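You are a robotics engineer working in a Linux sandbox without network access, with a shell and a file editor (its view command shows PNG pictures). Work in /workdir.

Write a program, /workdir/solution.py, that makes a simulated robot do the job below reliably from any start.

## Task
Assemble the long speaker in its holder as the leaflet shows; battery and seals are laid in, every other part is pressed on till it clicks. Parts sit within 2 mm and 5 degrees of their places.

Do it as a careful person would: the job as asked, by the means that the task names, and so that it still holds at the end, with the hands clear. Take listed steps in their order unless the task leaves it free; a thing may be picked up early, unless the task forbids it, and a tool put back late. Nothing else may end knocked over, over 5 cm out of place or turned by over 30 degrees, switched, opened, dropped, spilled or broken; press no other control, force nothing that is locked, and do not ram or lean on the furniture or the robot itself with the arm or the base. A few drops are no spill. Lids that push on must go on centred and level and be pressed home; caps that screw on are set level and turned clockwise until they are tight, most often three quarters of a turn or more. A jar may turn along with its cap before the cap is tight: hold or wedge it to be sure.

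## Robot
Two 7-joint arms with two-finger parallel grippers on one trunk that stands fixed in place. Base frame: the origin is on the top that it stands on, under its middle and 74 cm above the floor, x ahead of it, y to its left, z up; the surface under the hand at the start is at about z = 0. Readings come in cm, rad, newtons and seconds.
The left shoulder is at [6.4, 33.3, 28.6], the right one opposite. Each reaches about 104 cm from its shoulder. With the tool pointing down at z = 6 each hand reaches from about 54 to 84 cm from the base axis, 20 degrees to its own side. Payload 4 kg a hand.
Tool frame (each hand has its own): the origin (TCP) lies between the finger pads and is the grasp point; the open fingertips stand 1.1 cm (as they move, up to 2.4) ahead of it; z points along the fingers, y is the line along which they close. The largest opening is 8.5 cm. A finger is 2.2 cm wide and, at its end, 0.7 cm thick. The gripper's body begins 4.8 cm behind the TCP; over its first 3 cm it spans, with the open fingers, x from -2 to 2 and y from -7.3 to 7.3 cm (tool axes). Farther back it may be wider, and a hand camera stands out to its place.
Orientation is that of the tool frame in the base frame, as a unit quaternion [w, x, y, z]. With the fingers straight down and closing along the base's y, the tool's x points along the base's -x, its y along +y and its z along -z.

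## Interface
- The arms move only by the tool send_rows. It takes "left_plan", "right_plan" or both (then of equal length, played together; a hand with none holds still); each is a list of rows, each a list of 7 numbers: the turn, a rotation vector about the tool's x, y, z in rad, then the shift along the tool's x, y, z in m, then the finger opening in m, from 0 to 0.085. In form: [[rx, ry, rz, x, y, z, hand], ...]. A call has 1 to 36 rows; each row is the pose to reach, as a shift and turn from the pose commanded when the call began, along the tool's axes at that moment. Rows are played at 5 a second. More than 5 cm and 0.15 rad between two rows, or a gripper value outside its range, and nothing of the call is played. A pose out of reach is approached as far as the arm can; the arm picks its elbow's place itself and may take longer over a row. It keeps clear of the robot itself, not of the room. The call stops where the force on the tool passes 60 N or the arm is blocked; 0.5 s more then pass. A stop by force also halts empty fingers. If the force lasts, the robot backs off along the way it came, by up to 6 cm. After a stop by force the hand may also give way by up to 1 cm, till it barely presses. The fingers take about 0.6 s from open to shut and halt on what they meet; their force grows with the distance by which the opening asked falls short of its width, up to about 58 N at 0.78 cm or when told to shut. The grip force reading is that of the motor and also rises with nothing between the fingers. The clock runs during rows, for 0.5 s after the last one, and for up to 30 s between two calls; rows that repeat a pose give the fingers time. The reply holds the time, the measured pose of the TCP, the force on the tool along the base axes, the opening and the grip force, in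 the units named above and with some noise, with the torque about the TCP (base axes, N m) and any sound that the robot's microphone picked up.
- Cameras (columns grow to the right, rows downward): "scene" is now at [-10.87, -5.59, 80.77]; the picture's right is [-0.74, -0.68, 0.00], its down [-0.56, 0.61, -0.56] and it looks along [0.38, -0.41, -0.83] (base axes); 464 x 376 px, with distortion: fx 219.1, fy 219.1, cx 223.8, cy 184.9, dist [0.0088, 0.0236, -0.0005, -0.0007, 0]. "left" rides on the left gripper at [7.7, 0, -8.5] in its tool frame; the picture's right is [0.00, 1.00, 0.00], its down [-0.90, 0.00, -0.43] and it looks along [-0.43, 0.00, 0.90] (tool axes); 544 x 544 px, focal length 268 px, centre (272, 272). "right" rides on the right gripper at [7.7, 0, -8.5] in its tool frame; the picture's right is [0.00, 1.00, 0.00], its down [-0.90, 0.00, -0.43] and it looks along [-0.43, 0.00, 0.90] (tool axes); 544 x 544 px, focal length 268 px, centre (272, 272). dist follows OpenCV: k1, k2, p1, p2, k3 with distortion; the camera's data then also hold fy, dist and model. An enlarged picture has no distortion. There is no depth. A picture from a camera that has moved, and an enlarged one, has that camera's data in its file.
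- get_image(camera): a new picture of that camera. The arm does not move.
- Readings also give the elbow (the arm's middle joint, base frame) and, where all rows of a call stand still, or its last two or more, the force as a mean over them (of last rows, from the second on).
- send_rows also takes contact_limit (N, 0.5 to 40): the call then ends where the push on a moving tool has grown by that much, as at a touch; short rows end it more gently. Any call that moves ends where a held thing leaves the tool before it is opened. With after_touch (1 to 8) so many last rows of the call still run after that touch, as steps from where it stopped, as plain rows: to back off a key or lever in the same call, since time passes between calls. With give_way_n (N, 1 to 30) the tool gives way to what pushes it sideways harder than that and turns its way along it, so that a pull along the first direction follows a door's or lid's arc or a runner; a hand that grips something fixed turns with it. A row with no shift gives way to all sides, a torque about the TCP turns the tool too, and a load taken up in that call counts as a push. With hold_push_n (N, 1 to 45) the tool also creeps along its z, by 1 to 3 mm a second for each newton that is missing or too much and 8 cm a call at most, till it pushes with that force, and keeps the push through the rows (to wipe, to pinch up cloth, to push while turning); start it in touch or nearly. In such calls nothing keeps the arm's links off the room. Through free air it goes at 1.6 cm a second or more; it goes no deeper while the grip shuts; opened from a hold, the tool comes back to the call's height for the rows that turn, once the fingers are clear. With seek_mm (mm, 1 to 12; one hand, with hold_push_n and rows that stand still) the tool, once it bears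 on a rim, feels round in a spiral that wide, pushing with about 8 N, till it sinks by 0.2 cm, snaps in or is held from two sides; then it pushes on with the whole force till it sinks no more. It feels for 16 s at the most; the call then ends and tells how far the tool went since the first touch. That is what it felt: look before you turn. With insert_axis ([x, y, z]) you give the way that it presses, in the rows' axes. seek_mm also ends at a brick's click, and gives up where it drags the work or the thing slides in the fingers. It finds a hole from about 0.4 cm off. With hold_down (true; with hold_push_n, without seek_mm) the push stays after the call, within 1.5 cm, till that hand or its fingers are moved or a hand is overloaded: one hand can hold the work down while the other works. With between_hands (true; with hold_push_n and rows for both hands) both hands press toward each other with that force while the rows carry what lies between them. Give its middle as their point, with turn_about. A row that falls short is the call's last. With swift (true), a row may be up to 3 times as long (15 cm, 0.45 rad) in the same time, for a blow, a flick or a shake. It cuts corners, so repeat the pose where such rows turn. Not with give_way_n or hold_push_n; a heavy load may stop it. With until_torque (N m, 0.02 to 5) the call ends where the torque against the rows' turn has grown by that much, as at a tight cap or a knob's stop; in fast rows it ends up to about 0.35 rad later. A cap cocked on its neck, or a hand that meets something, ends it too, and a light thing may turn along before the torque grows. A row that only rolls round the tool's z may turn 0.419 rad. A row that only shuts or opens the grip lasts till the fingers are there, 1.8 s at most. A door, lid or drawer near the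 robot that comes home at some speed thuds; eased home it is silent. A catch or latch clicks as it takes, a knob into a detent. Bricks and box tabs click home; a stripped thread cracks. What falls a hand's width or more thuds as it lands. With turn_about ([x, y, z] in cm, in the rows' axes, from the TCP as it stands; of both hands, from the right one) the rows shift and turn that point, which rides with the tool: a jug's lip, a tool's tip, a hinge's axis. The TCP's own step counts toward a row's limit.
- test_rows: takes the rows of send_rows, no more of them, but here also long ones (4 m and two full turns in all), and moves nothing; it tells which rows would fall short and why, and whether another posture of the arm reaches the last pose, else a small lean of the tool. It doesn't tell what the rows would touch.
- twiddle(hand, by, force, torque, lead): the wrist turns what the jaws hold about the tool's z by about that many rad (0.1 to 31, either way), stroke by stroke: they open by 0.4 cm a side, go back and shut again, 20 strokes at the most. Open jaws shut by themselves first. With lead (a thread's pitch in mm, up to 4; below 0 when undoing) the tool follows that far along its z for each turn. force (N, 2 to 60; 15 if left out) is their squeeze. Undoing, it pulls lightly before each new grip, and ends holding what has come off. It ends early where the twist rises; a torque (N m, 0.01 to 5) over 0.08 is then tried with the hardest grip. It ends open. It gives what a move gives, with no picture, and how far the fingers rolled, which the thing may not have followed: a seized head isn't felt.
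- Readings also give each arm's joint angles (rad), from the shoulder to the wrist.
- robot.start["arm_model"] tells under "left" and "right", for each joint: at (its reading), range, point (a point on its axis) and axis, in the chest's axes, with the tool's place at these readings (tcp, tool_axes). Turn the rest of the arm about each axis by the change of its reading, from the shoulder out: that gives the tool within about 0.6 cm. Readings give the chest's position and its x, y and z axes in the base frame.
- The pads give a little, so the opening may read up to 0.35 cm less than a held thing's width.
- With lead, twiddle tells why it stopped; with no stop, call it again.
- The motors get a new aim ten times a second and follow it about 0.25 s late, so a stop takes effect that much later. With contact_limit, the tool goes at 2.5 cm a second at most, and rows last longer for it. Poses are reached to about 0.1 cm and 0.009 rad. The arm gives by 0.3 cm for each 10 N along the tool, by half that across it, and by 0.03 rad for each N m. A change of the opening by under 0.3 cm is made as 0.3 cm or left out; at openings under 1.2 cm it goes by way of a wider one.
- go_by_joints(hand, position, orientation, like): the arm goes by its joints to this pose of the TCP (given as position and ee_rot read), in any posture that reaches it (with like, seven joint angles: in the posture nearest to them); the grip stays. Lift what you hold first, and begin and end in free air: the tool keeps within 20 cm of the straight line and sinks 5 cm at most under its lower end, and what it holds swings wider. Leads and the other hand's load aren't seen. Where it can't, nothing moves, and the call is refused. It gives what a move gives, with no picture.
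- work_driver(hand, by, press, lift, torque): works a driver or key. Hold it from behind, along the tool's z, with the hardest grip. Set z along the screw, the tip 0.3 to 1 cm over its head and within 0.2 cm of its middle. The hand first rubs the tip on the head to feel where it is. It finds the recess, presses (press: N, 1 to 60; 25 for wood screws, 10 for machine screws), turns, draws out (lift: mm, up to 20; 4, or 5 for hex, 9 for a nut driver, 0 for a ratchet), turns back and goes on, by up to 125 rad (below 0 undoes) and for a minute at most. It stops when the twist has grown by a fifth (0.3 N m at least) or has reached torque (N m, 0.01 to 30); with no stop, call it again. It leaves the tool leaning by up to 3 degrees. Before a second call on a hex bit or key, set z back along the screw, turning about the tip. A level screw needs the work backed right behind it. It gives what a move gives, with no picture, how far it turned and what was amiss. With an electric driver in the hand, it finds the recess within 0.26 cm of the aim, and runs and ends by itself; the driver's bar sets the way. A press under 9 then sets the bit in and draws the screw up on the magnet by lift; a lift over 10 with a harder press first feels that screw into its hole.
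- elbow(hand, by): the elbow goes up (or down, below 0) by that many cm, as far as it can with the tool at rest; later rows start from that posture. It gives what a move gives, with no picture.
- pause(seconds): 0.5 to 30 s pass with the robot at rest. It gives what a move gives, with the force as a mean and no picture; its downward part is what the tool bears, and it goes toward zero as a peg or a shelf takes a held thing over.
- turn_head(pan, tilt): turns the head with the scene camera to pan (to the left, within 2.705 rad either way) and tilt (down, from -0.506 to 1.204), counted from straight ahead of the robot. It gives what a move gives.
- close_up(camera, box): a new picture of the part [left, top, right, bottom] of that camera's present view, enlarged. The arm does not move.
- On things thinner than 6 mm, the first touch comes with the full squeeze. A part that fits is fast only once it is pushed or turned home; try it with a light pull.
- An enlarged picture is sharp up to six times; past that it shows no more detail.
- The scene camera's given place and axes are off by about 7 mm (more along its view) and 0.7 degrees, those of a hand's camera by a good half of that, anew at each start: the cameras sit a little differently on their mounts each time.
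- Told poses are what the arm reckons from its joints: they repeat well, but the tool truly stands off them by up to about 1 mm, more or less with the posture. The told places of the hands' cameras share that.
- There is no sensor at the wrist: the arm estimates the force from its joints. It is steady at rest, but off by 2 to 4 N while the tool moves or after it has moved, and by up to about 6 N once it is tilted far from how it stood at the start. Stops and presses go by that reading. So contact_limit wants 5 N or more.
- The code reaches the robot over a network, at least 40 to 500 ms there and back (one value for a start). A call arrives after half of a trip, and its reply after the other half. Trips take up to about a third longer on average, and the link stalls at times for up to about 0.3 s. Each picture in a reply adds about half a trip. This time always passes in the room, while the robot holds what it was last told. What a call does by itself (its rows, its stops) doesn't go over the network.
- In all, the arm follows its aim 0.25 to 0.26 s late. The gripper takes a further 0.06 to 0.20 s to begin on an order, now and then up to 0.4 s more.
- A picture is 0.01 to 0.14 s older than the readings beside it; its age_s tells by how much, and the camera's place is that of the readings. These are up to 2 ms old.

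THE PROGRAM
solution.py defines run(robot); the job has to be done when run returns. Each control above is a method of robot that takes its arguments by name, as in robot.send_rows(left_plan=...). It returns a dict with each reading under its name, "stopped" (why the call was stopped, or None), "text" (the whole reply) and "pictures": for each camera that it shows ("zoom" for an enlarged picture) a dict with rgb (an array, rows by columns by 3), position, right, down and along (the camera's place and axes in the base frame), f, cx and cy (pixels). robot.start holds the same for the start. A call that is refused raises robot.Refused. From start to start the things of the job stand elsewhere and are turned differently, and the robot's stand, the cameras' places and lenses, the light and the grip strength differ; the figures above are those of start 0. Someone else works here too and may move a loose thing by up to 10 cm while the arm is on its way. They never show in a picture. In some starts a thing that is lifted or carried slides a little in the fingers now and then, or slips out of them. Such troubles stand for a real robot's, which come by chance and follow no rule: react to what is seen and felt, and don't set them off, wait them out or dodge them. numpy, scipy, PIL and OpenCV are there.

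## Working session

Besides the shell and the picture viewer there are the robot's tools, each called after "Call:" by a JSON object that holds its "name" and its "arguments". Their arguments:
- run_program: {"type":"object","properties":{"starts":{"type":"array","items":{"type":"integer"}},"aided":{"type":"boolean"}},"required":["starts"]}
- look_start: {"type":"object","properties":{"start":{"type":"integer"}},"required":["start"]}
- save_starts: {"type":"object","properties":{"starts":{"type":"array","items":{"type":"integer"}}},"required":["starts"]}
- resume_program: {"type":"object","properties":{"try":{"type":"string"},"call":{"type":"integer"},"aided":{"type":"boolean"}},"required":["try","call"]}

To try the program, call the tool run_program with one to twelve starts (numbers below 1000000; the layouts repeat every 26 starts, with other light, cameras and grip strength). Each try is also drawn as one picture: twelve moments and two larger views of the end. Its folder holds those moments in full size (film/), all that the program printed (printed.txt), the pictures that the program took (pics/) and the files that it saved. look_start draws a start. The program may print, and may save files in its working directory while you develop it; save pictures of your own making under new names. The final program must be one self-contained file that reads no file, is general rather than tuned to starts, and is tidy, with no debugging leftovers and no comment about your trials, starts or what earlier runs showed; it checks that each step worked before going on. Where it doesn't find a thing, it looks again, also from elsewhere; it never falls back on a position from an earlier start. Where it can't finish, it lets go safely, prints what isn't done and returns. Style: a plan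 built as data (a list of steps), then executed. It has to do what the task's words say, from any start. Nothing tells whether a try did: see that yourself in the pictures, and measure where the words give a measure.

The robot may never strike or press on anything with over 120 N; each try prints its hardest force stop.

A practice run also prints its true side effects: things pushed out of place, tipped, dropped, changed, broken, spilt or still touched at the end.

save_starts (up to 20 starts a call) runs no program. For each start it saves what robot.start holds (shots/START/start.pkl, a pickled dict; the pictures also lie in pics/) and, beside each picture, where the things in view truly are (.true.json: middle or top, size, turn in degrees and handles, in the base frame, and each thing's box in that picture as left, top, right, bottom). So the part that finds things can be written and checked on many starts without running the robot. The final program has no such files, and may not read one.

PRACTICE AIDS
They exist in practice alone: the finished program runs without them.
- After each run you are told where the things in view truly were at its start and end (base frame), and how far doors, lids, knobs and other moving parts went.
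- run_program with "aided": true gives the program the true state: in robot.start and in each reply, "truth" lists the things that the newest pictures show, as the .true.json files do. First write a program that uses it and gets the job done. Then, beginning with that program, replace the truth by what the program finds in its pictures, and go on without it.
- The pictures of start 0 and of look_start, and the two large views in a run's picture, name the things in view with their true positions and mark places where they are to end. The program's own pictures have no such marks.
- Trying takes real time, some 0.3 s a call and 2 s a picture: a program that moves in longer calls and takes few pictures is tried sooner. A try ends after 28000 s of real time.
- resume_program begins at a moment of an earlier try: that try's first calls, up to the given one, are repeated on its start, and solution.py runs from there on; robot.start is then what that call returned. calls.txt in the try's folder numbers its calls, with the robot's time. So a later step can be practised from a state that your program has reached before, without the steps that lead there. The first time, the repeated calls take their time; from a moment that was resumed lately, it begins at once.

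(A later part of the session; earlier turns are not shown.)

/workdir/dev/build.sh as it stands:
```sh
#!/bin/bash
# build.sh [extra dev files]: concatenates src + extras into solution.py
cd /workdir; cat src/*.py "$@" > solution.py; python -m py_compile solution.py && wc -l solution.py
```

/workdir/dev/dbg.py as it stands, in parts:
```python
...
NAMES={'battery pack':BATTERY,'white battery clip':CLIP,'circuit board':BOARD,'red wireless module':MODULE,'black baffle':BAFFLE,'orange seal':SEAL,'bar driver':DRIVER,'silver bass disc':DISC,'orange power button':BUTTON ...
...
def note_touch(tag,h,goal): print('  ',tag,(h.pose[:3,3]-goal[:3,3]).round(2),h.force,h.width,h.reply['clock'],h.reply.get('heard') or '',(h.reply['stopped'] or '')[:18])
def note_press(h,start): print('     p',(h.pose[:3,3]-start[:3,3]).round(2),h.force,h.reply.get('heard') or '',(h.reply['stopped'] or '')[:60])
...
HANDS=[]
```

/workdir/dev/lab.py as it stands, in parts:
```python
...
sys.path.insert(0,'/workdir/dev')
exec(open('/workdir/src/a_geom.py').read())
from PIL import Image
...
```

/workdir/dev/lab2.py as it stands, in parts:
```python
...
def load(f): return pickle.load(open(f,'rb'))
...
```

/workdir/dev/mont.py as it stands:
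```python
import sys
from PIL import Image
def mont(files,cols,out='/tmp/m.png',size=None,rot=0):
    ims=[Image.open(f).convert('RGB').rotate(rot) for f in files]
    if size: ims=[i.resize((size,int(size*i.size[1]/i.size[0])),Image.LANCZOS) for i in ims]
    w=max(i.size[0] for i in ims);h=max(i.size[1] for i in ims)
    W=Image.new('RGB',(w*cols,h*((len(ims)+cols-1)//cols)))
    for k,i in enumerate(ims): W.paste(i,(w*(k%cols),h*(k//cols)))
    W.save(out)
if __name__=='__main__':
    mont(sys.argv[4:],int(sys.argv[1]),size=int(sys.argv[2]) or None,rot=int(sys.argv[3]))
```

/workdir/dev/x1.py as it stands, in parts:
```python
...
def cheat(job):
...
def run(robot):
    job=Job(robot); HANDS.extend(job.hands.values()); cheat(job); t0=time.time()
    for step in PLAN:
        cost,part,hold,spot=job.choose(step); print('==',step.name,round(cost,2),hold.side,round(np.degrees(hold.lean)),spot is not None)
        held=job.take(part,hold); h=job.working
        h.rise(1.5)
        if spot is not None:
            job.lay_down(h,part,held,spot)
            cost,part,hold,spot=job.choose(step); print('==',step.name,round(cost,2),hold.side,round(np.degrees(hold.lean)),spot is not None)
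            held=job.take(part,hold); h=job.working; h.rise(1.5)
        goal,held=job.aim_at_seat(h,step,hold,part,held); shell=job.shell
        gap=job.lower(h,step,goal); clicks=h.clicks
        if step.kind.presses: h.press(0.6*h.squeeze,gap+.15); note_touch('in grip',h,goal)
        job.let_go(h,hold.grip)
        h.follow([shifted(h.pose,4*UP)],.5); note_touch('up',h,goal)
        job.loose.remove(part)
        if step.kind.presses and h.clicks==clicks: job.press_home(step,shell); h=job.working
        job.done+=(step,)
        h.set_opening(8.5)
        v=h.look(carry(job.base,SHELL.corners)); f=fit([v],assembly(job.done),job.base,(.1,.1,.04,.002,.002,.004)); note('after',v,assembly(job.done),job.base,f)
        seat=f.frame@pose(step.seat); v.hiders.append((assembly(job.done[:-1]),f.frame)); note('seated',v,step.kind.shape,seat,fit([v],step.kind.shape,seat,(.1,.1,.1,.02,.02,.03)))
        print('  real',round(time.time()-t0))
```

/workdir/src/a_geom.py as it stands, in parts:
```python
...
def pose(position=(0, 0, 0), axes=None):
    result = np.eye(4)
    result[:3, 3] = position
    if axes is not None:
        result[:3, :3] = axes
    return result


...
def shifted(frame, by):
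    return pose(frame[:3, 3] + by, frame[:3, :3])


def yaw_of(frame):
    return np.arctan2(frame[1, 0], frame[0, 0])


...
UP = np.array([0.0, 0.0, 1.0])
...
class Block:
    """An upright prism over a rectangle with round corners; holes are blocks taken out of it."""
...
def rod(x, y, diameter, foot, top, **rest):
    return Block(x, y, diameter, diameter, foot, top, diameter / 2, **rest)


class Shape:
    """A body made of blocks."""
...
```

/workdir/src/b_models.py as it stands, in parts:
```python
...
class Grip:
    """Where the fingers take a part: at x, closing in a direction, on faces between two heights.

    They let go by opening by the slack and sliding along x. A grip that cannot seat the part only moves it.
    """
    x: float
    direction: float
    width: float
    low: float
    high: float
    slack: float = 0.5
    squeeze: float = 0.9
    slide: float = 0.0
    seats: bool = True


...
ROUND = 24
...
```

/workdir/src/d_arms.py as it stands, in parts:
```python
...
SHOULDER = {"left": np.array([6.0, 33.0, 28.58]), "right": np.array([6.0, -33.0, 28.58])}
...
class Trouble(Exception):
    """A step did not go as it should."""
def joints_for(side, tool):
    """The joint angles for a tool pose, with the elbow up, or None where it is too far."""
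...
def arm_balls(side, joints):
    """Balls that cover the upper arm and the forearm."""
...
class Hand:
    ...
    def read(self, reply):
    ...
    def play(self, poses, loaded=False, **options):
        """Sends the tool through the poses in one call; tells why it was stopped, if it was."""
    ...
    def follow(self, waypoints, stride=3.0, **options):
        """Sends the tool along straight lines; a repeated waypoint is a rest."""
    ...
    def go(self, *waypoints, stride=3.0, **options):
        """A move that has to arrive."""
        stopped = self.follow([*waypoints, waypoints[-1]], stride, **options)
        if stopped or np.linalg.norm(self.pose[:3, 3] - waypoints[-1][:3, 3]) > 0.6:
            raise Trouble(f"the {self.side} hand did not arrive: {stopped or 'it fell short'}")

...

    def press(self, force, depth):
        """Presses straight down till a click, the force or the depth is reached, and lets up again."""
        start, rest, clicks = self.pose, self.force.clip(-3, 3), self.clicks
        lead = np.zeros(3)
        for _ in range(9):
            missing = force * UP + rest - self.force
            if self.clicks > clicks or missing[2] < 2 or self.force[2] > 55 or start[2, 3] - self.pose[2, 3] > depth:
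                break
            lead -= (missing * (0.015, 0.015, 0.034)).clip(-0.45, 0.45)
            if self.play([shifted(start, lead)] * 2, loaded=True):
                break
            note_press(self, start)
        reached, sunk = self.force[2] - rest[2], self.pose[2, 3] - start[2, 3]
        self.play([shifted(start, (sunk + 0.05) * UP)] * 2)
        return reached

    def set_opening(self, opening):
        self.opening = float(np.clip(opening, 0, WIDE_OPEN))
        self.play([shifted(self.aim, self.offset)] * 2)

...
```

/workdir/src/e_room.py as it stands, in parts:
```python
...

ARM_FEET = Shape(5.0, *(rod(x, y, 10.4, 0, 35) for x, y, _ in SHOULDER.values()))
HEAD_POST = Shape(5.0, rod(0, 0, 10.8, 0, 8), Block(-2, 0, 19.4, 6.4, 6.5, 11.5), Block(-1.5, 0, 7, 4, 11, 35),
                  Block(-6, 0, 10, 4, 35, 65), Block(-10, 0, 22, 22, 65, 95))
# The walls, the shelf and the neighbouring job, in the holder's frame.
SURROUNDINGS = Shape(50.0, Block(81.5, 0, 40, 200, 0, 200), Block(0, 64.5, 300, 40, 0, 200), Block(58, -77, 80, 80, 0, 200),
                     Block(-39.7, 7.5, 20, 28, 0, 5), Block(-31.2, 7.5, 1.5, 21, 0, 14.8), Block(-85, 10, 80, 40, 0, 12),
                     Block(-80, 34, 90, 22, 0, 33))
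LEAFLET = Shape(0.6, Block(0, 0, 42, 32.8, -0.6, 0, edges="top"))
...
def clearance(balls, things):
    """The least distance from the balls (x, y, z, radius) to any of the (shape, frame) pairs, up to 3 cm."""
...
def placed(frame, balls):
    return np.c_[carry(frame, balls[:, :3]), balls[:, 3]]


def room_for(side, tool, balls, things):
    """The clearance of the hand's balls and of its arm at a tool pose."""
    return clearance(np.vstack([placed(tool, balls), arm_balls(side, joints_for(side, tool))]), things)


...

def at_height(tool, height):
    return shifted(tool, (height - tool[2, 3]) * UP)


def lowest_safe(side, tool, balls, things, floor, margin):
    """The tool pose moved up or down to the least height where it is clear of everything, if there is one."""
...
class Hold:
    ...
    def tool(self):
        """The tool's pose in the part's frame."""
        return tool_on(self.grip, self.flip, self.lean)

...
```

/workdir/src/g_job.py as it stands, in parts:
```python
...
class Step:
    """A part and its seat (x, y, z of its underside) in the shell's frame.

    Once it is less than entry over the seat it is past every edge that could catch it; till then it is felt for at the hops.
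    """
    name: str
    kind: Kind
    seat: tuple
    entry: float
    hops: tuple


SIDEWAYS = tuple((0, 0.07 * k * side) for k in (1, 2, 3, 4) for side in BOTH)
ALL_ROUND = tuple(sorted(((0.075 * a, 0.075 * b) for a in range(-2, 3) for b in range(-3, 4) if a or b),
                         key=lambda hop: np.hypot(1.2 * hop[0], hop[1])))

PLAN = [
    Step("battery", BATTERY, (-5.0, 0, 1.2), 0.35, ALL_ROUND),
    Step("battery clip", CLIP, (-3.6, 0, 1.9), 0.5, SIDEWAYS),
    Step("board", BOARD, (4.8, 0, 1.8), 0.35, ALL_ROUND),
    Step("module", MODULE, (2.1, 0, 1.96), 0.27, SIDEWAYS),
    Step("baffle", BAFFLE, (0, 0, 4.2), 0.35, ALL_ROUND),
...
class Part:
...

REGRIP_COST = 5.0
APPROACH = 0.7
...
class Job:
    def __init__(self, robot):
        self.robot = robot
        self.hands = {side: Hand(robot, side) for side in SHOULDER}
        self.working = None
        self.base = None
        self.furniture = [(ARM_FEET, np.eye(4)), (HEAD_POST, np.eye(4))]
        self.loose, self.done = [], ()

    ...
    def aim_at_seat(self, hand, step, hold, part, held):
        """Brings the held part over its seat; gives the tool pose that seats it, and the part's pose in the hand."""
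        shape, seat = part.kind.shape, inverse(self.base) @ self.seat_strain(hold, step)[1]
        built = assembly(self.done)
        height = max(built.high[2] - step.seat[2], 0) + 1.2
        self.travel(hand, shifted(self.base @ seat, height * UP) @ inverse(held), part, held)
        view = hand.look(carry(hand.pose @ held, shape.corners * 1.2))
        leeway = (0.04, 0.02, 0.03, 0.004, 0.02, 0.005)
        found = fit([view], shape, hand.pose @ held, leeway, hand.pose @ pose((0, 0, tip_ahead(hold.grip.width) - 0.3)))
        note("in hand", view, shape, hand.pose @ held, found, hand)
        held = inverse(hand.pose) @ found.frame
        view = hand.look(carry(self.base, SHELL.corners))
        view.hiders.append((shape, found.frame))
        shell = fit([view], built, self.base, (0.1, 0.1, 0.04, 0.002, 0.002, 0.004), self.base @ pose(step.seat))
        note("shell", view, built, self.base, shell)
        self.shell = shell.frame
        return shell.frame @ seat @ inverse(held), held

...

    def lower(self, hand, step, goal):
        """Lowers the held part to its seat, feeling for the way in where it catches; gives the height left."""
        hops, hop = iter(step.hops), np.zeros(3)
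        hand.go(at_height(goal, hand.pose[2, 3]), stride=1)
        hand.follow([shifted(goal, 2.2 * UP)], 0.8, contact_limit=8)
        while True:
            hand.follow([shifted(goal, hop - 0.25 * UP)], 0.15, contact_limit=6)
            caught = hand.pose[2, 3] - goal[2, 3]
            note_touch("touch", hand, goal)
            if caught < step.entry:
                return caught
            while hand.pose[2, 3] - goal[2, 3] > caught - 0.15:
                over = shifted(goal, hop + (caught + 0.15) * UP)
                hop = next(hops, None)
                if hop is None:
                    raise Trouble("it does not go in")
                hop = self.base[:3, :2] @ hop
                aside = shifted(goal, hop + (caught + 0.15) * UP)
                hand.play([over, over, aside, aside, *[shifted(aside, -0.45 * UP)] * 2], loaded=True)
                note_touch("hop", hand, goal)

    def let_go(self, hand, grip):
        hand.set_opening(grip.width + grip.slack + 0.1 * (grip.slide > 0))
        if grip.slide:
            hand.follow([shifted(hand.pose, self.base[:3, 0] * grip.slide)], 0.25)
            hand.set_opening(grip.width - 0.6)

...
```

```bash
cd /workdir; python - <<'EOF'
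s=open('src/e_room.py').read()
a=s.index('ARM_FEET ='); b=s.index('# The walls')
s=s[:a]+'''TRUNK = Shape(50.0, *(rod(x, y, 12.2, 0, 33) for x, y, _ in SHOULDER.values()), rod(0, 0, 11.8, 0, 8),
              Block(-2, 0, 19.4, 6.4, 6.5, 11.5), Block(-1.5, 0, 7, 4, 11, 35), Block(-6, 0, 10, 4, 35, 65),
              Block(-10, 0, 22, 22, 65, 95))
IDLE_ARM = Shape(50.0, rod(0, 0, 14.8, 22, 76))
'''+s[b:]
s=s.replace('''    return clearance(np.vstack([placed(tool, balls), arm_balls(side, joints_for(side, tool))]), things)''','''    idle = IDLE_ARM, pose(SHOULDER[side] * (1, -1, 0))
    return clearance(np.vstack([placed(tool, balls), arm_balls(side, joints_for(side, tool))]), [idle, *things])''')
open('src/e_room.py','w').write(s)
s=open('src/g_job.py').read()
s=s.replace("[(ARM_FEET, np.eye(4)), (HEAD_POST, np.eye(4))]","[(TRUNK, np.eye(4))]")
open('src/g_job.py','w').write(s)
EOF
dev/build.sh dev/dbg.py dev/x1.py; cd dev; (python t6.py 0 4 10 11 1 > /tmp/o1 2>&1 &) ; python t6.py 21 23 8 2 3; sleep 5; cat /tmp/o1
```

```text
1140 solution.py
21 [19. 10.] r0 r0 r0 XXX r0 r5 l0 [e+6 z19 1s] r0 [e+5 z19 1s] r5 [e+6 z10 1s] r0 - r0 l0 [e+3 z20 0s] 49
23 [ 24. -40.] [e+3 z28 1s] l0> [e+4 z18 1s] [c+8 z8 0s] l5 [e+8 z7 0s] r-15 [e+2 z19 2s] r-10 XXX l10 r15 [e+2 z19 4s] r-15 r-10 r-5 r-10 r5 r0 r0> l5 41
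8 [ 19. -10.] r-10> r0 [e+13 z9 1s] r0 l-5 - l0 l-5 r-10 [e+4 z19 1s] l0 [e+3 z19 1s] r15 [e+4 z19 1s] [e+21 z19 1s] [c+4 z20 0s] r5 - l10 [e+3 z16 0s] [e+10 z27 21s] l0 62
2 [ 29. -40.] l10 [e+3 z19 1s] r-5 r0 - r-10 r5 r0 r5 l-5> [e+3 z19 18s] r0 r0 r0 - r0 58
3 [ 29. -40.] l10 [e+2 z19 0s] l-20> [e+0 z8 4s] [c+10 z9 2s] r-5 r0 r-5 r0 r5 r0 r5 l25 [NOWAY e [13. 59. 39.]->[ 14. -42.   9.]] r0 [e+1 z18 3s] - - r0 66
0 [ 29. -40.] r20 l15 [e+6 z19 0s] [c+3 z9 7s] r0 [e+1 z19 2s] r-5 r0 r5 r15 [e+2 z19 0s] r5 r15 [e+1 z19 0s] [c+4 z18 0s] r0 r0 r0 r0 45
4 [ 29. -40.] r30 r-5 r0 l5> [e+3 z19 1s] r-5 r0 r5 r0 r5 r0 r-5 r0 r0 r0 42
10 [ 29. -40.] l-10 [e+4 z18 1s] l5> r-5 [e+1 z19 1s] r-15 r-10> r-5 r0 r5 r0 r5 - - r0 r0 r0 33
11 [ 29. -40.] [NOWAY e [54. -9. 28.]->[13. 59. 39.]] r10 r-5 r-5 r-10 r0 r5 r0 r5 r0 r-5 r0 r0 l-20> [NOWAY e [13. 59. 39.]->[ 17. -30.   7.]] r0 68
1 [ 29. -40.] l10 l-15 [c+14 z9 4s] r0 [e+1 z19 2s] r-5 r0 r5 r0 r-10 l15 [e+9 z19 5s] r0 [e+1 z18 3s] r0 r0 r0 52
```

Call:
{"name": "run_program", "arguments": {"starts": [0], "aided": true}}

```text
start 0: the program ran to its end; ended at 299 s after 141 calls; force stops 0; side effects: bar module is still touched; picture: runs/024_start0/film.png
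truly, at the start (base frame, cm): battery pack middle [18.1, -35.7, 0.8], turned 154.0 degrees; orange seal middle [54.3, -66.3, 0.2], turned 139.0 degrees; orange seal middle [11.0, -50.4, 0.2], turned -78.0 degrees; white battery clip middle [12.6, -14.9, 0.7], turned 142.0 degrees; circuit board middle [46.4, -16.5, 2.2], turned -94.0 degrees; red wireless module middle [31.6, -17.5, 0.5], turned -157.0 degrees; black baffle middle [40.6, -36.5, 0.9], turned 77.0 degrees; bar driver middle [33.9, -59.8, 1.3], turned -93.0 degrees; bar driver middle [19.0, -45.7, 1.3], turned 37.0 degrees; silver bass disc middle [22.9, -72.0, 0.8], turned 161.0 degrees; ribbed volume knob middle [15.5, -78.4, 0.8], turned -88.0 degrees; orange power button middle [20.8, -59.7, 0.6], turned 5.0 degrees; long grille middle [42.8, -56.8, 0.8], turned -88.0 degrees; header card middle [36.5, -8.8, 7.4], turned -180.0 degrees; long divider middle [36.5, -5.6, 2.1], turned -180.0 degrees; short divider middle [43.6, 0.8, 2.1], turned -180.0 degrees
truly, at the end (base frame, cm): battery pack middle [29.0, -35.0, 2.0], turned 90.0 degrees; white battery clip middle [29.0, -36.4, 2.6], turned -90.0 degrees; circuit board middle [29.0, -44.8, 4.0], turned -90.0 degrees; red wireless module middle [28.7, -42.1, 2.9], turned 93.0 degrees; black baffle middle [40.6, -36.5, 0.9], turned 77.0 degrees; bar driver middle [19.0, -45.7, 1.3], turned 37.0 degrees; silver bass disc middle [22.9, -72.0, 0.8], turned 161.0 degrees; long grille middle [42.8, -56.8, 0.8], turned -88.0 degrees; long grey shell middle [29.0, -40.0, 2.8], turned -90.0 degrees; leaflet middle [61.7, -39.6, 13.3], turned -95.0 degrees; header card middle [36.5, -8.8, 7.4], turned -180.0 degrees; long divider middle [36.5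, -5.6, 2.1], turned -180.0 degrees; price card middle [30.0, -2.4, 2.4], turned -180.0 degrees; short divider middle [29.4, 0.8, 2.1], turned -180.0 degrees
106  0.051 -0.01   0.001 -0.001  0.004] 
  014_gripped match 0.64 [-0.033 -0.001 -0.007  0.     0.001  0.002] w 1.6 F 49.7 t 205.5
  015_in_hand match 0.62 [ 0.006 -0.005 -0.004 -0.001  0.     0.001] w 1.6 F 49.2 t 212.6
  016_shell match 0.65 [-0.042 -0.004 -0.047  0.     0.     0.004] 
   touch [0.04 0.01 0.19] [-0.1 -0.7  1.3] 1.6 220.8  stopped in row 16 
     p [-0.01 -0.06 -0.03] [ 0.1  1.7 11.8]  
     p [-0.01 -0.05 -0.04] [-1.4 -0.2 22.8]  
     p [ 0.01 -0.04 -0.06] [-2.6  0.1 31. ]  
   in grip [-0.05 -0.04  0.17] [ 1.1 -0.5  0.2] 1.6 225.5  
   up [ 0.   -0.04  4.19] [-0.1 -0.2 -0.3] 1.95 229.6  
   tips [ 0.03 -0.04  0.21] [-1.  -0.4  0.6] 0.0 242.9  stopped in row 9 (
     p [ 0.04 -0.01 -0.01] [-0.7 -0.9 11.2]  
     p [ 0.05 -0.03 -0.04] [-1.5  1.  24.9]  
     p [ 0.04  0.01 -0.13] [-3.9  0.3 33.6] snap 
   pressed [ 0.   -0.01  0.08] [ 0.9 -0.4 -0.3] 0.0 247.8  
  017_after match 0.72 [ 0.001 -0.078 -0.081  0.    -0.001  0.002] 
  018_seated match 0.62 [-0.004 -0.004  0.016 -0.006  0.001 -0.001] 
  real 225
== module 1.35 right -5 False
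  019_on_table match 0.61 [-0.082  0.015  0.003 -0.    -0.001 -0.005] 
  020_gripped match 0.63 [-0.043  0.025 -0.009  0.003  0.003 -0.033] w 1.41 F 39.8 t 265.0
  021_in_hand match 0.56 [ 0.021 -0.011  0.018  0.    -0.029 -0.001] w 1.31 F 57.9 t 274.6
  022_shell match 0.67 [-0.081  0.001 -0.026  0.    -0.001  0.001] 
   touch [-0.07 -0.01  0.49] [-0.6 -1.7  0.2] 1.31 282.9  stopped in row 15 
   hop [ 0.15 -0.03  0.43] [0.6 1.9 7.9] 1.31 284.9  
   hop [-0.02 -0.03  0.46] [-0.5 -0.2  7.9] 1.31 286.9  
   hop [ 0.19 -0.05  0.42] [-0.6  1.4  6.5] 1.31 288.9  
   hop [-0.11 -0.06  0.45] [ 0.8 -0.3  8.5] 1.31 290.9  
   hop [ 0.23 -0.02  0.4 ] [ 0.6 -0.1  7.2] 1.31 292.9  
   hop [-0.2  -0.    0.46] [-0.1  0.1  8. ] 1.31 294.9  
   hop [ 0.36 -0.06  0.39] [-0.3 -0.1  6.1] 1.31 296.9  
   hop [-0.23 -0.04  0.48] [1.5 0.1 7.4] 1.31 299.0  
Traceback (most recent call last):
  File "solution.py", line 1096, in run
    try: f(robot)
         ~^^^^^^^
  File "solution.py", line 1130, in run
    gap=job.lower(h,step,goal); clicks=h.clicks
  File "solution.py", line 1048, in lower
    raise Trouble("it does not go in")
<run_path>.Trouble: it does not go in

left [13.268 58.923 38.685] aim [13.29  58.94  38.562] [-0.476 -0.585  0.984  1.73   0.49   1.742 -0.792] [-1.1 -1.3 -2.5] 8.51 
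right [ 28.735 -42.152   5.229] aim [ 28.68  -42.197   4.97 ] [-0.195  0.447 -0.33   2.475  0.611  0.328  0.445] [1.5 0.1 7.4] 1.31
```

```bash
cd /workdir; head -60 runs/024_start0/printed.txt | cut -c1-150; python dev/mont.py 3 500 0 runs/024_start0/{019_on_table,020_gripped,021_in_hand,022_shell,017_after,011_after}.jpg
```

```text
13 parts 3
== battery 10.74 right 20 False
  001_on_table match 0.68 [ 0.062 -0.001 -0.014  0.    -0.001  0.013] 
  002_gripped match 0.71 [-0.074 -0.094 -0.049  0.001 -0.002  0.007] w 2.21 F 57.0 t 38.7
  003_in_hand match 0.79 [-0.047  0.014  0.071  0.001  0.03   0.002] w 2.21 F 57.0 t 45.1
  004_shell match 0.73 [ 0.019  0.058 -0.077  0.     0.001  0.002] 
   touch [-0.04  0.06  0.05] [ 0.6 -1.1  1.3] 2.21 53.5  stopped in row 17 
   up [-0.04 -1.88  4.11] [ 0.2  0.1 -0.6] 1.57 61.6  
  005_after match 0.70 [ 0.073  0.004 -0.05   0.001 -0.     0.002] 
  006_seated match 0.62 [-0.048  0.001  0.026 -0.006 -0.009  0.006] 
  real 42
== battery clip 5.72 left 15 False
  007_on_table match 0.64 [ 0.114 -0.073  0.026 -0.001  0.     0.008] 
  008_gripped match 0.56 [-0.005  0.005  0.016 -0.009  0.     0.002] w 1.41 F 41.9 t 92.9
  009_in_hand match 0.79 [-0.008 -0.006 -0.078  0.04  -0.    -0.001] w 1.41 F 41.7 t 110.2
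  010_shell match 0.73 [-0.031 -0.128 -0.055 -0.     0.001  0.   ] 
   touch [ 0.03 -0.03  0.79] [-0.6 -0.4  0.2] 1.41 117.5  stopped in row 14 
   hop [0.07 0.01 0.83] [-0.8  0.5  3. ] 1.41 119.6  
   hop [-0.08  0.02  0.56] [-0.7 -0.7  0.2] 1.41 121.6  
   touch [-0.03 -0.02  0.14] [ 0.8 -0.3  4.5] 1.41 123.4  
     p [ 0.01 -0.05 -0.01] [0.2 0.8 6.9]  
     p [ 0.   -0.05 -0.01] [ 0.1  2.2 11.5]  
     p [ 0.   -0.03 -0.06] [-0.9  5.1 17.7]  
     p [-0.01 -0.02 -0.07] [-1.   5.2 20.8]  
     p [-0.04 -0.02 -0.1 ] [-0.1  3.9 22.3]  
     p [-0.08 -0.05 -0.14] [-0.9  3.9 24.4]  
     p [-0.08 -0.04 -0.16] [-0.2  3.7 25.6]  
     p [-0.06 -0.01 -0.2 ] [-0.9  3.1 26.4]  
   in grip [-0.08 -0.02 -0.  ] [ 0.1 -1.2  2. ] 1.41 134.2  
   up [-0.01  0.04  3.91] [ 0.1 -0.1 -1.2] 1.89 137.9  
   tips [-0.   -0.05  0.08] [-1.9  0.6  4.5] 0.0 151.3  
     p [ 0.   -0.04 -0.01] [-2.4  1.9  6.9]  
     p [ 0.   -0.07 -0.03] [-3.2  4.6 11.6]  
     p [-0.01 -0.06 -0.04] [-3.   5.1 16.1]  
     p [-0.01 -0.05 -0.05] [-3.5  5.7 21.4]  
     p [-0.01 -0.07 -0.06] [-4.1  7.5 26.1]  
     p [-0.02  0.02 -0.15] [-4.4  7.4 30.3] snap 
   pressed [-0.01 -0.01 -0.02] [-1.1 -1.   2.4] 0.0 159.7  
  011_after match 0.68 [-0.164 -0.044 -0.024  0.     0.001 -0.   ] 
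  012_seated match 0.78 [ 0.013 -0.005  0.119  0.011  0.045 -0.005] 
  real 149
== board 1.6 right 0 False
  013_on_table match 0.65 [-0.106  0.051 -0.01   0.001 -0.001  0.004] 
  014_gripped match 0.64 [-0.033 -0.001 -0.007  0.     0.001  0.002] w 1.6 F 49.7 t 205.5
  015_in_hand match 0.62 [ 0.006 -0.005 -0.004 -0.001  0.     0.001] w 1.6 F 49.2 t 212.6
  016_shell match 0.65 [-0.042 -0.004 -0.047  0.     0.     0.004] 
   touch [0.04 0.01 0.19] [-0.1 -0.7  1.3] 1.6 220.8  stopped in row 16 
     p [-0.01 -0.06 -0.03] [ 0.1  1.7 11.8]  
     p [-0.01 -0.05 -0.04] [-1.4 -0.2 22.8]  
     p [ 0.01 -0.04 -0.06] [-2.6  0.1 31. ]  
   in grip [-0.05 -0.04  0.17] [ 1.1 -0.5  0.2] 1.6 225.5  
   up [ 0.   -0.04  4.19] [-0.1 -0.2 -0.3] 1.95 229.6  
   tips [ 0.03 -0.04  0.21] [-1.  -0.4  0.6] 0.0 242.9  stopped in row 9 (
     p [ 0.04 -0.01 -0.01] [-0.7 -0.9 11.2]  
     p [ 0.05 -0.03 -0.04] [-1.5  1.  24.9]  
     p [ 0.04  0.01 -0.13] [-3.9  0.3 33.6] snap 
   pressed [ 0.   -0.01  0.08] [ 0.9 -0.4 -0.3] 0.0 247.8  
  017_after match 0.72 [ 0.001 -0.078 -0.081  0.    -0.001  0.002] 
  018_seated match 0.62 [-0.004 -0.004  0.016 -0.006  0.001 -0.001] 
  real 225
```

View /tmp/m.png

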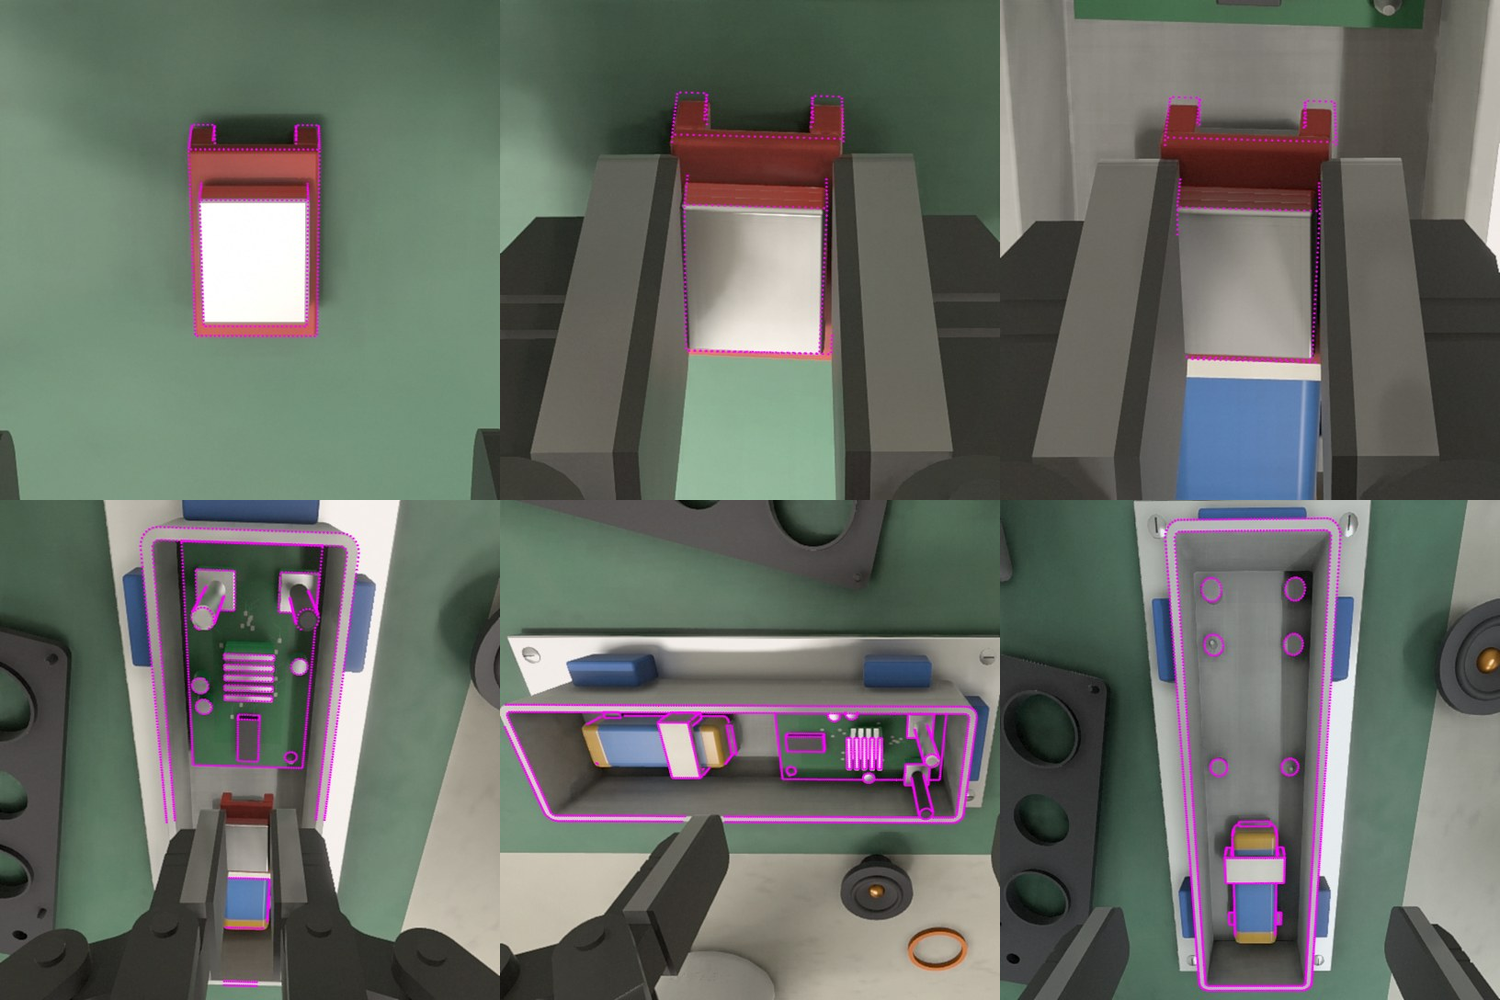

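```bash
cd /workdir
python - <<'EOF'
s=open('src/d_arms.py').read()
a=s.index('    def press('); b=s.index('    def set_opening(')
s=s[:a]+'''    def press(self, force, depth):
        """Presses straight down till a click, the force or the depth is reached, and lets up again."""
        start, rest, clicks = self.pose, self.force.clip(-2, 2), self.clicks
        lead, give = np.zeros(3), 0.035
        for _ in range(8):
            missing = force * UP + rest - self.force
            if self.clicks > clicks or missing[2] < 3 or start[2, 3] - self.pose[2, 3] > depth:
                break
            lead -= missing.clip(-14, 14) * (0.015, 0.015, 0.9 * give)
            if self.play([shifted(start, lead)] * 2, loaded=True):
                break
            give = np.clip((self.pose[2, 3] - start[2, 3] - lead[2]) / max(self.force[2] - rest[2], 3), 0.03, 0.1)
            note_press(self, start)
        self.play([at_height(start, self.pose[2, 3] + 0.05)] * 2)

'''+s[b:]
open('src/d_arms.py','w').write(s)

s=open('src/e_room.py').read()
t='''def at_height(tool, height):
    return shifted(tool, (height - tool[2, 3]) * UP)


'''
s=s.replace(t,'')
open('src/e_room.py','w').write(s)
s=open('src/a_geom.py').read()
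s=s.replace('''def yaw_of(frame):''','''def at_height(frame, height):
    return pose((*frame[:2, 3], height), frame[:3, :3])


def yaw_of(frame):''')
open('src/a_geom.py','w').write(s)

s=open('src/b_models.py').read()
s=s.replace("squeeze: float = 0.9","squeeze: float = 0.4")
open('src/b_models.py','w').write(s)

s=open('src/g_job.py').read()
a=s.index('SIDEWAYS ='); b=s.index('PLAN = [')
s=s[:a]+s[b:]
s=s.replace(", ALL_ROUND)",")").replace(", SIDEWAYS)",", free_along=True)")
s=s.replace('''    Once it is less than entry over the seat it is past every edge that could catch it; till then it is felt for at the hops.
''','''    Once it is less than entry over the seat it is past every edge that could catch it.
''').replace("    hops: tuple\n","    free_along: bool = False\n")
a=s.index('    def lower('); b=s.index('    def let_go(')
s=s[:a]+'''    def lower(self, hand, step, goal):
        """Lowers the held part to its seat, feeling for the way in where it catches; gives the height left."""
        search, hop = Search(step.free_along), np.zeros(3)
        hand.go(at_height(goal, hand.pose[2, 3]), stride=1)
        hand.follow([shifted(goal, 2.2 * UP)], 0.8, contact_limit=8)
        while True:
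            hand.follow([shifted(goal, hop - 0.25 * UP)], 0.15, contact_limit=6)
            caught = hand.pose[2, 3] - goal[2, 3]
            note_touch("touch", hand, goal)
            if caught < step.entry:
                return caught
            while hand.pose[2, 3] - goal[2, 3] > caught - 0.15:
                missed = hand.pose[:3, 3] - goal[:3, 3]
                hand.aim = shifted(hand.aim, 0.6 * (missed - hop) * (1, 1, 0))
                over = shifted(goal, missed * (1, 1, 0) + (caught + 0.15) * UP)
                hop = self.base[:3, :2] @ search.next_after(missed @ self.base[:3, :2])
                aside = shifted(goal, hop + (caught + 0.15) * UP)
                hand.play([over, over, aside, aside, *[shifted(aside, -0.45 * UP)] * 2], loaded=True)
                note_touch(f"hop {hop[:2].round(2)}", hand, goal)

'''+s[b:]
s=s.replace('''REGRIP_COST =''','''class Search:
    """Tells where the way into a seat most likely is, given the places where the part caught."""

    def __init__(self, free_along):
        self.spots = np.stack(np.meshgrid(*[np.linspace(-0.4, 0.4, 81)] * 2), axis=-1).reshape(-1, 2)
        self.odds = np.exp(-(self.spots ** 2).sum(1) / (2 * 0.1 ** 2))
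        self.window = np.array([np.inf if free_along else 0.055, 0.055])
        self.hops_left = 12 if free_along else 30

    def next_after(self, missed):
        self.hops_left -= 1
        if self.hops_left < 0:
            raise Trouble("it does not go in")
        self.odds *= 1 - 0.95 * np.exp(-(((self.spots - missed) / self.window) ** 4).sum(1))
        return self.spots[self.odds.argmax()]


REGRIP_COST =''')
s=s.replace("leeway = (0.04, 0.02, 0.03, 0.004, 0.02, 0.005)","leeway = (0.05, 0.03, 0.03, 0.01, 0.03, 0.02 * (step.kind.turns != ROUND))")
open('src/g_job.py','w').write(s)

open('dev/dbg.py','a').write('''
class Counted:
    def __init__(s,r): s.r=r; s.n=0; s.start=r.start; s.Refused=r.Refused
    def __getattr__(s,k):
        f=getattr(s.r,k)
        def g(**kw):
            s.n+=1; return f(**kw)
        return g
KINDS={k.name:k for k in NAMES.values()}
def save_state(job,name):
    pickle.dump(dict(loose=[(p.kind.name,p.frame) for p in job.loose],done=len(job.done),base=job.base,leaf=[f for s,f in job.furniture if s is LEAFLET],
      hands={s:(h.mount_error,h.offset,h.opening) for s,h in job.hands.items()},working=job.working.side),open(name,'wb'))
def load_state(job,name):
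    d=pickle.load(open(name,'rb')); job.loose=[Part(KINDS[k],f) for k,f in d['loose']]; job.done=tuple(PLAN[:d['done']]); job.base=d['base']
    job.furniture+=[(LEAFLET,f) for f in d['leaf']]+[(SURROUNDINGS,job.base)]; job.working=job.hands[d['working']]
    for s,v in d['hands'].items(): h=job.hands[s]; h.mount_error,h.offset,h.opening=v
''')
s=open('dev/x1.py').read()
s=s.replace("job=Job(robot); HANDS.extend(job.hands.values()); cheat(job); t0=time.time()\n    for step in PLAN:","robot=Counted(robot); job=Job(robot); HANDS.extend(job.hands.values()); t0=time.time()\n    if RESUME: load_state(job,RESUME[0]); robot.n=RESUME[1]\n    else: cheat(job)\n    for step in PLAN[len(job.done):]:\n        save_state(job,f'state_{robot.n}.pkl'); print('call',robot.n)")
s=s.replace("h.press(0.6*h.squeeze,gap+.15)","h.press(13,gap+.15)")
s="RESUME=None\n"+s
open('dev/x1.py','w').write(s)
EOF
dev/build.sh dev/dbg.py dev/x1.py; cd dev; python t6.py 9 12 25
```

```text
1171 solution.py
9 [ 29. -50.] r-5 l0> [e+3 z18 20s] r0 r20 [c+4 z21 0s] r0 r0 r0 r-10 r0 r0 r0 r0 r0 r0 59
12 [ 29. -40.] l10 r-5 r-5 l-20> [e+5 z17 15s] [c+0 z6 2s] r-5 r0 r5 r-30> r0 r5 r15 [e+2 z19 0s] [c+3 z18 0s] r0 r0 r-5 r0 63
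25 [ 29. -40.] l10 [e+2 z19 1s] l-15 [c+9 z9 4s] r0 [e+1 z19 2s] - r0 r5 - r5 r-5 r0 - r0 r0 32
```

Call:
{"name": "run_program", "arguments": {"starts": [9], "aided": true}}

```text
start 9: the program ran to its end; ended at 801 s after 426 calls; force stops 0; side effects: bar shell is still touched; bar key is still touched; picture: runs/025_start9/film.png
truly, at the start (base frame, cm): battery pack middle [26.8, -32.6, 0.8], turned -43.0 degrees; orange seal middle [37.0, -78.1, 0.2], turned -42.0 degrees; orange seal middle [12.5, -53.9, 0.2], turned -170.0 degrees; white battery clip middle [19.9, -30.4, 0.7], turned 134.0 degrees; circuit board middle [15.9, -45.7, 2.2], turned 175.0 degrees; red wireless module middle [49.6, -54.0, 0.5], turned 14.0 degrees; black baffle middle [41.6, -32.4, 0.9], turned -103.0 degrees; bar driver middle [38.4, -66.8, 1.3], turned 64.0 degrees; bar driver middle [22.7, -68.1, 1.3], turned -176.0 degrees; silver bass disc middle [9.8, -67.4, 0.8], turned 119.0 degrees; ribbed volume knob middle [39.2, -91.4, 0.8], turned 32.0 degrees; orange power button middle [40.5, -85.9, 0.6], turned 20.0 degrees; long grille middle [47.3, -66.6, 0.8], turned 103.0 degrees; header card middle [36.5, -18.8, 7.4], turned -180.0 degrees; short divider middle [43.6, -9.2, 2.1], turned -180.0 degrees; price card middle [30.0, -12.4, 2.4], turned -180.0 degrees
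truly, at the end (base frame, cm): battery pack middle [29.0, -45.0, 2.9], turned -90.0 degrees; orange seal middle [12.5, -53.8, 0.2], turned -170.0 degrees; white battery clip middle [29.2, -46.4, 3.4], turned 90.0 degrees; circuit board middle [29.6, -54.8, 4.8], turned -90.0 degrees; red wireless module middle [29.1, -52.1, 3.3], turned -90.0 degrees; black baffle middle [40.9, -39.3, 0.9], turned -101.0 degrees; bar driver middle [30.0, -43.7, 4.8], turned -141.0 degrees; bar driver middle [30.6, -53.0, 4.7], turned -88.0 degrees; silver bass disc middle [30.0, -49.8, 3.4], turned 31.0 degrees; orange power button middle [27.2, -57.8, 7.0], turned -180.0 degrees; long grille middle [47.3, -66.6, 0.8], turned 103.0 degrees; long grey shell middle [29.2, -50.0, 3.6], turned -90.0 degrees; leaflet middle [62.9, -50.0, 13.3], turned -90.0 degrees; header card middle [36.5, -18.8, 7.4], turned -180.0 degrees; long divider middle [36.5, -15.6, 2.1], turned -180.0 degrees
.08  1.09] [-0.5 -0.1  1.3] 1.4 757.9  stopped in row 5 (
   hop [-0.08 -0.02] [ 0.21 -0.14  1.24] [-1.1 -0.3 11. ] 1.4 759.8  
   hop [-0.08 -0.02] [-0.07 -0.02  1.1 ] [-1.4  1.2  9.1] 1.4 761.6  
   hop [-0.09  0.05] [-0.1  -0.01  1.08] [-2.3 -1.2  8. ] 1.4 763.4  
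   hop [-0.09  0.06] [-0.05  0.06  1.09] [-1.1 -0.4  6.6] 1.4 765.2  
   hop [-0.07 -0.1 ] [-0.08 -0.09  1.06] [-1.4  1.4  7.7] 1.4 767.0  
   hop [ 0.12 -0.04] [ 0.15 -0.06  1.14] [-0.8  0.1  8.8] 1.4 768.9  
   hop [-0.03  0.13] [-0.04  0.14  1.06] [-1.6  1.1  8.7] 1.4 770.7  
   hop [-0.12  0.06] [-0.13  0.06  0.99] [-2.1  0.2  4.9] 1.4 772.5  
   hop [ 0.01 -0.14] [ 0.01 -0.15  1.05] [-2.3  1.1  6.6] 1.4 774.3  
   hop [ 0.08 -0.12] [ 0.13 -0.08  1.06] [-2.2  0.9  6.7] 1.4 776.1  
   hop [0.04 0.15] [0.02 0.16 1.01] [-2.5  0.7  7. ] 1.4 778.0  
   hop [0.11 0.11] [0.05 0.15 1.01] [-2.   1.3  4.8] 1.4 779.8  
   hop [0.08 0.01] [ 0.05 -0.05  1.  ] [-1.4  1.5  6.7] 1.4 781.6  
   hop [0.12 0.11] [0.13 0.09 1.01] [-0.4  0.5  5.6] 1.4 783.4  
   hop [ 0.08 -0.14] [ 0.04 -0.14  0.97] [-1.7  0.   3.4] 1.4 785.2  
   hop [-0.17 -0.02] [-0.15  0.02  0.95] [-1.   0.5  3.6] 1.4 787.1  
   hop [-0.15 -0.08] [-0.17 -0.16  0.93] [-1.1 -1.   3.5] 1.4 788.9  
   touch [-0.16 -0.15  0.94] [-0.1 -0.5  1.5] 1.4 790.1  stopped in row 3 (
   hop [-0.15 -0.07] [-0.03  0.02  0.94] [-1.  -0.9  9. ] 1.4 791.9  
   hop [-0.15 -0.07] [-0.18  0.01  0.93] [-2.3  0.9  9. ] 1.4 793.7  
   hop [-0.15 -0.07] [-0.17 -0.02  0.93] [-2.1  1.   8.4] 1.4 795.5  
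   hop [-0.11  0.13] [-0.13  0.09  0.92] [-2.6 -0.5  7.8] 1.4 797.3  
   hop [0.08 0.02] [0.08 0.02 0.97] [-3.   1.3  8.5] 1.4 799.2  
   hop [-0.06 -0.16] [-0.06 -0.15  0.92] [-1.6  1.4  8. ] 1.4 801.0  
Traceback (most recent call last):
  File "solution.py", line 1107, in run
    try: f(robot)
         ~^^^^^^^
  File "solution.py", line 1161, in run
    gap=job.lower(h,step,goal); clicks=h.clicks
  File "solution.py", line 1060, in lower
    hop = self.base[:3, :2] @ search.next_after(missed @ self.base[:3, :2])
                              ~~~~~~~~~~~~~~~~~^^^^^^^^^^^^^^^^^^^^^^^^^^^^
  File "solution.py", line 884, in next_after
    raise Trouble("it does not go in")
<run_path>.Trouble: it does not go in

left [13.243 59.024 38.563] aim [13.277 58.945 38.531] [ 1.25  -0.105  0.042  1.705  0.007  1.546 -0.01 ] [1.1 0.5 0.4] 3.92 
right [ 27.327 -57.754   8.877] aim [ 27.259 -57.784   8.59 ] [-1.386  0.532  0.712  2.182 -0.606  0.637 -0.243] [-1.6  1.4  8. ] 1.4
```

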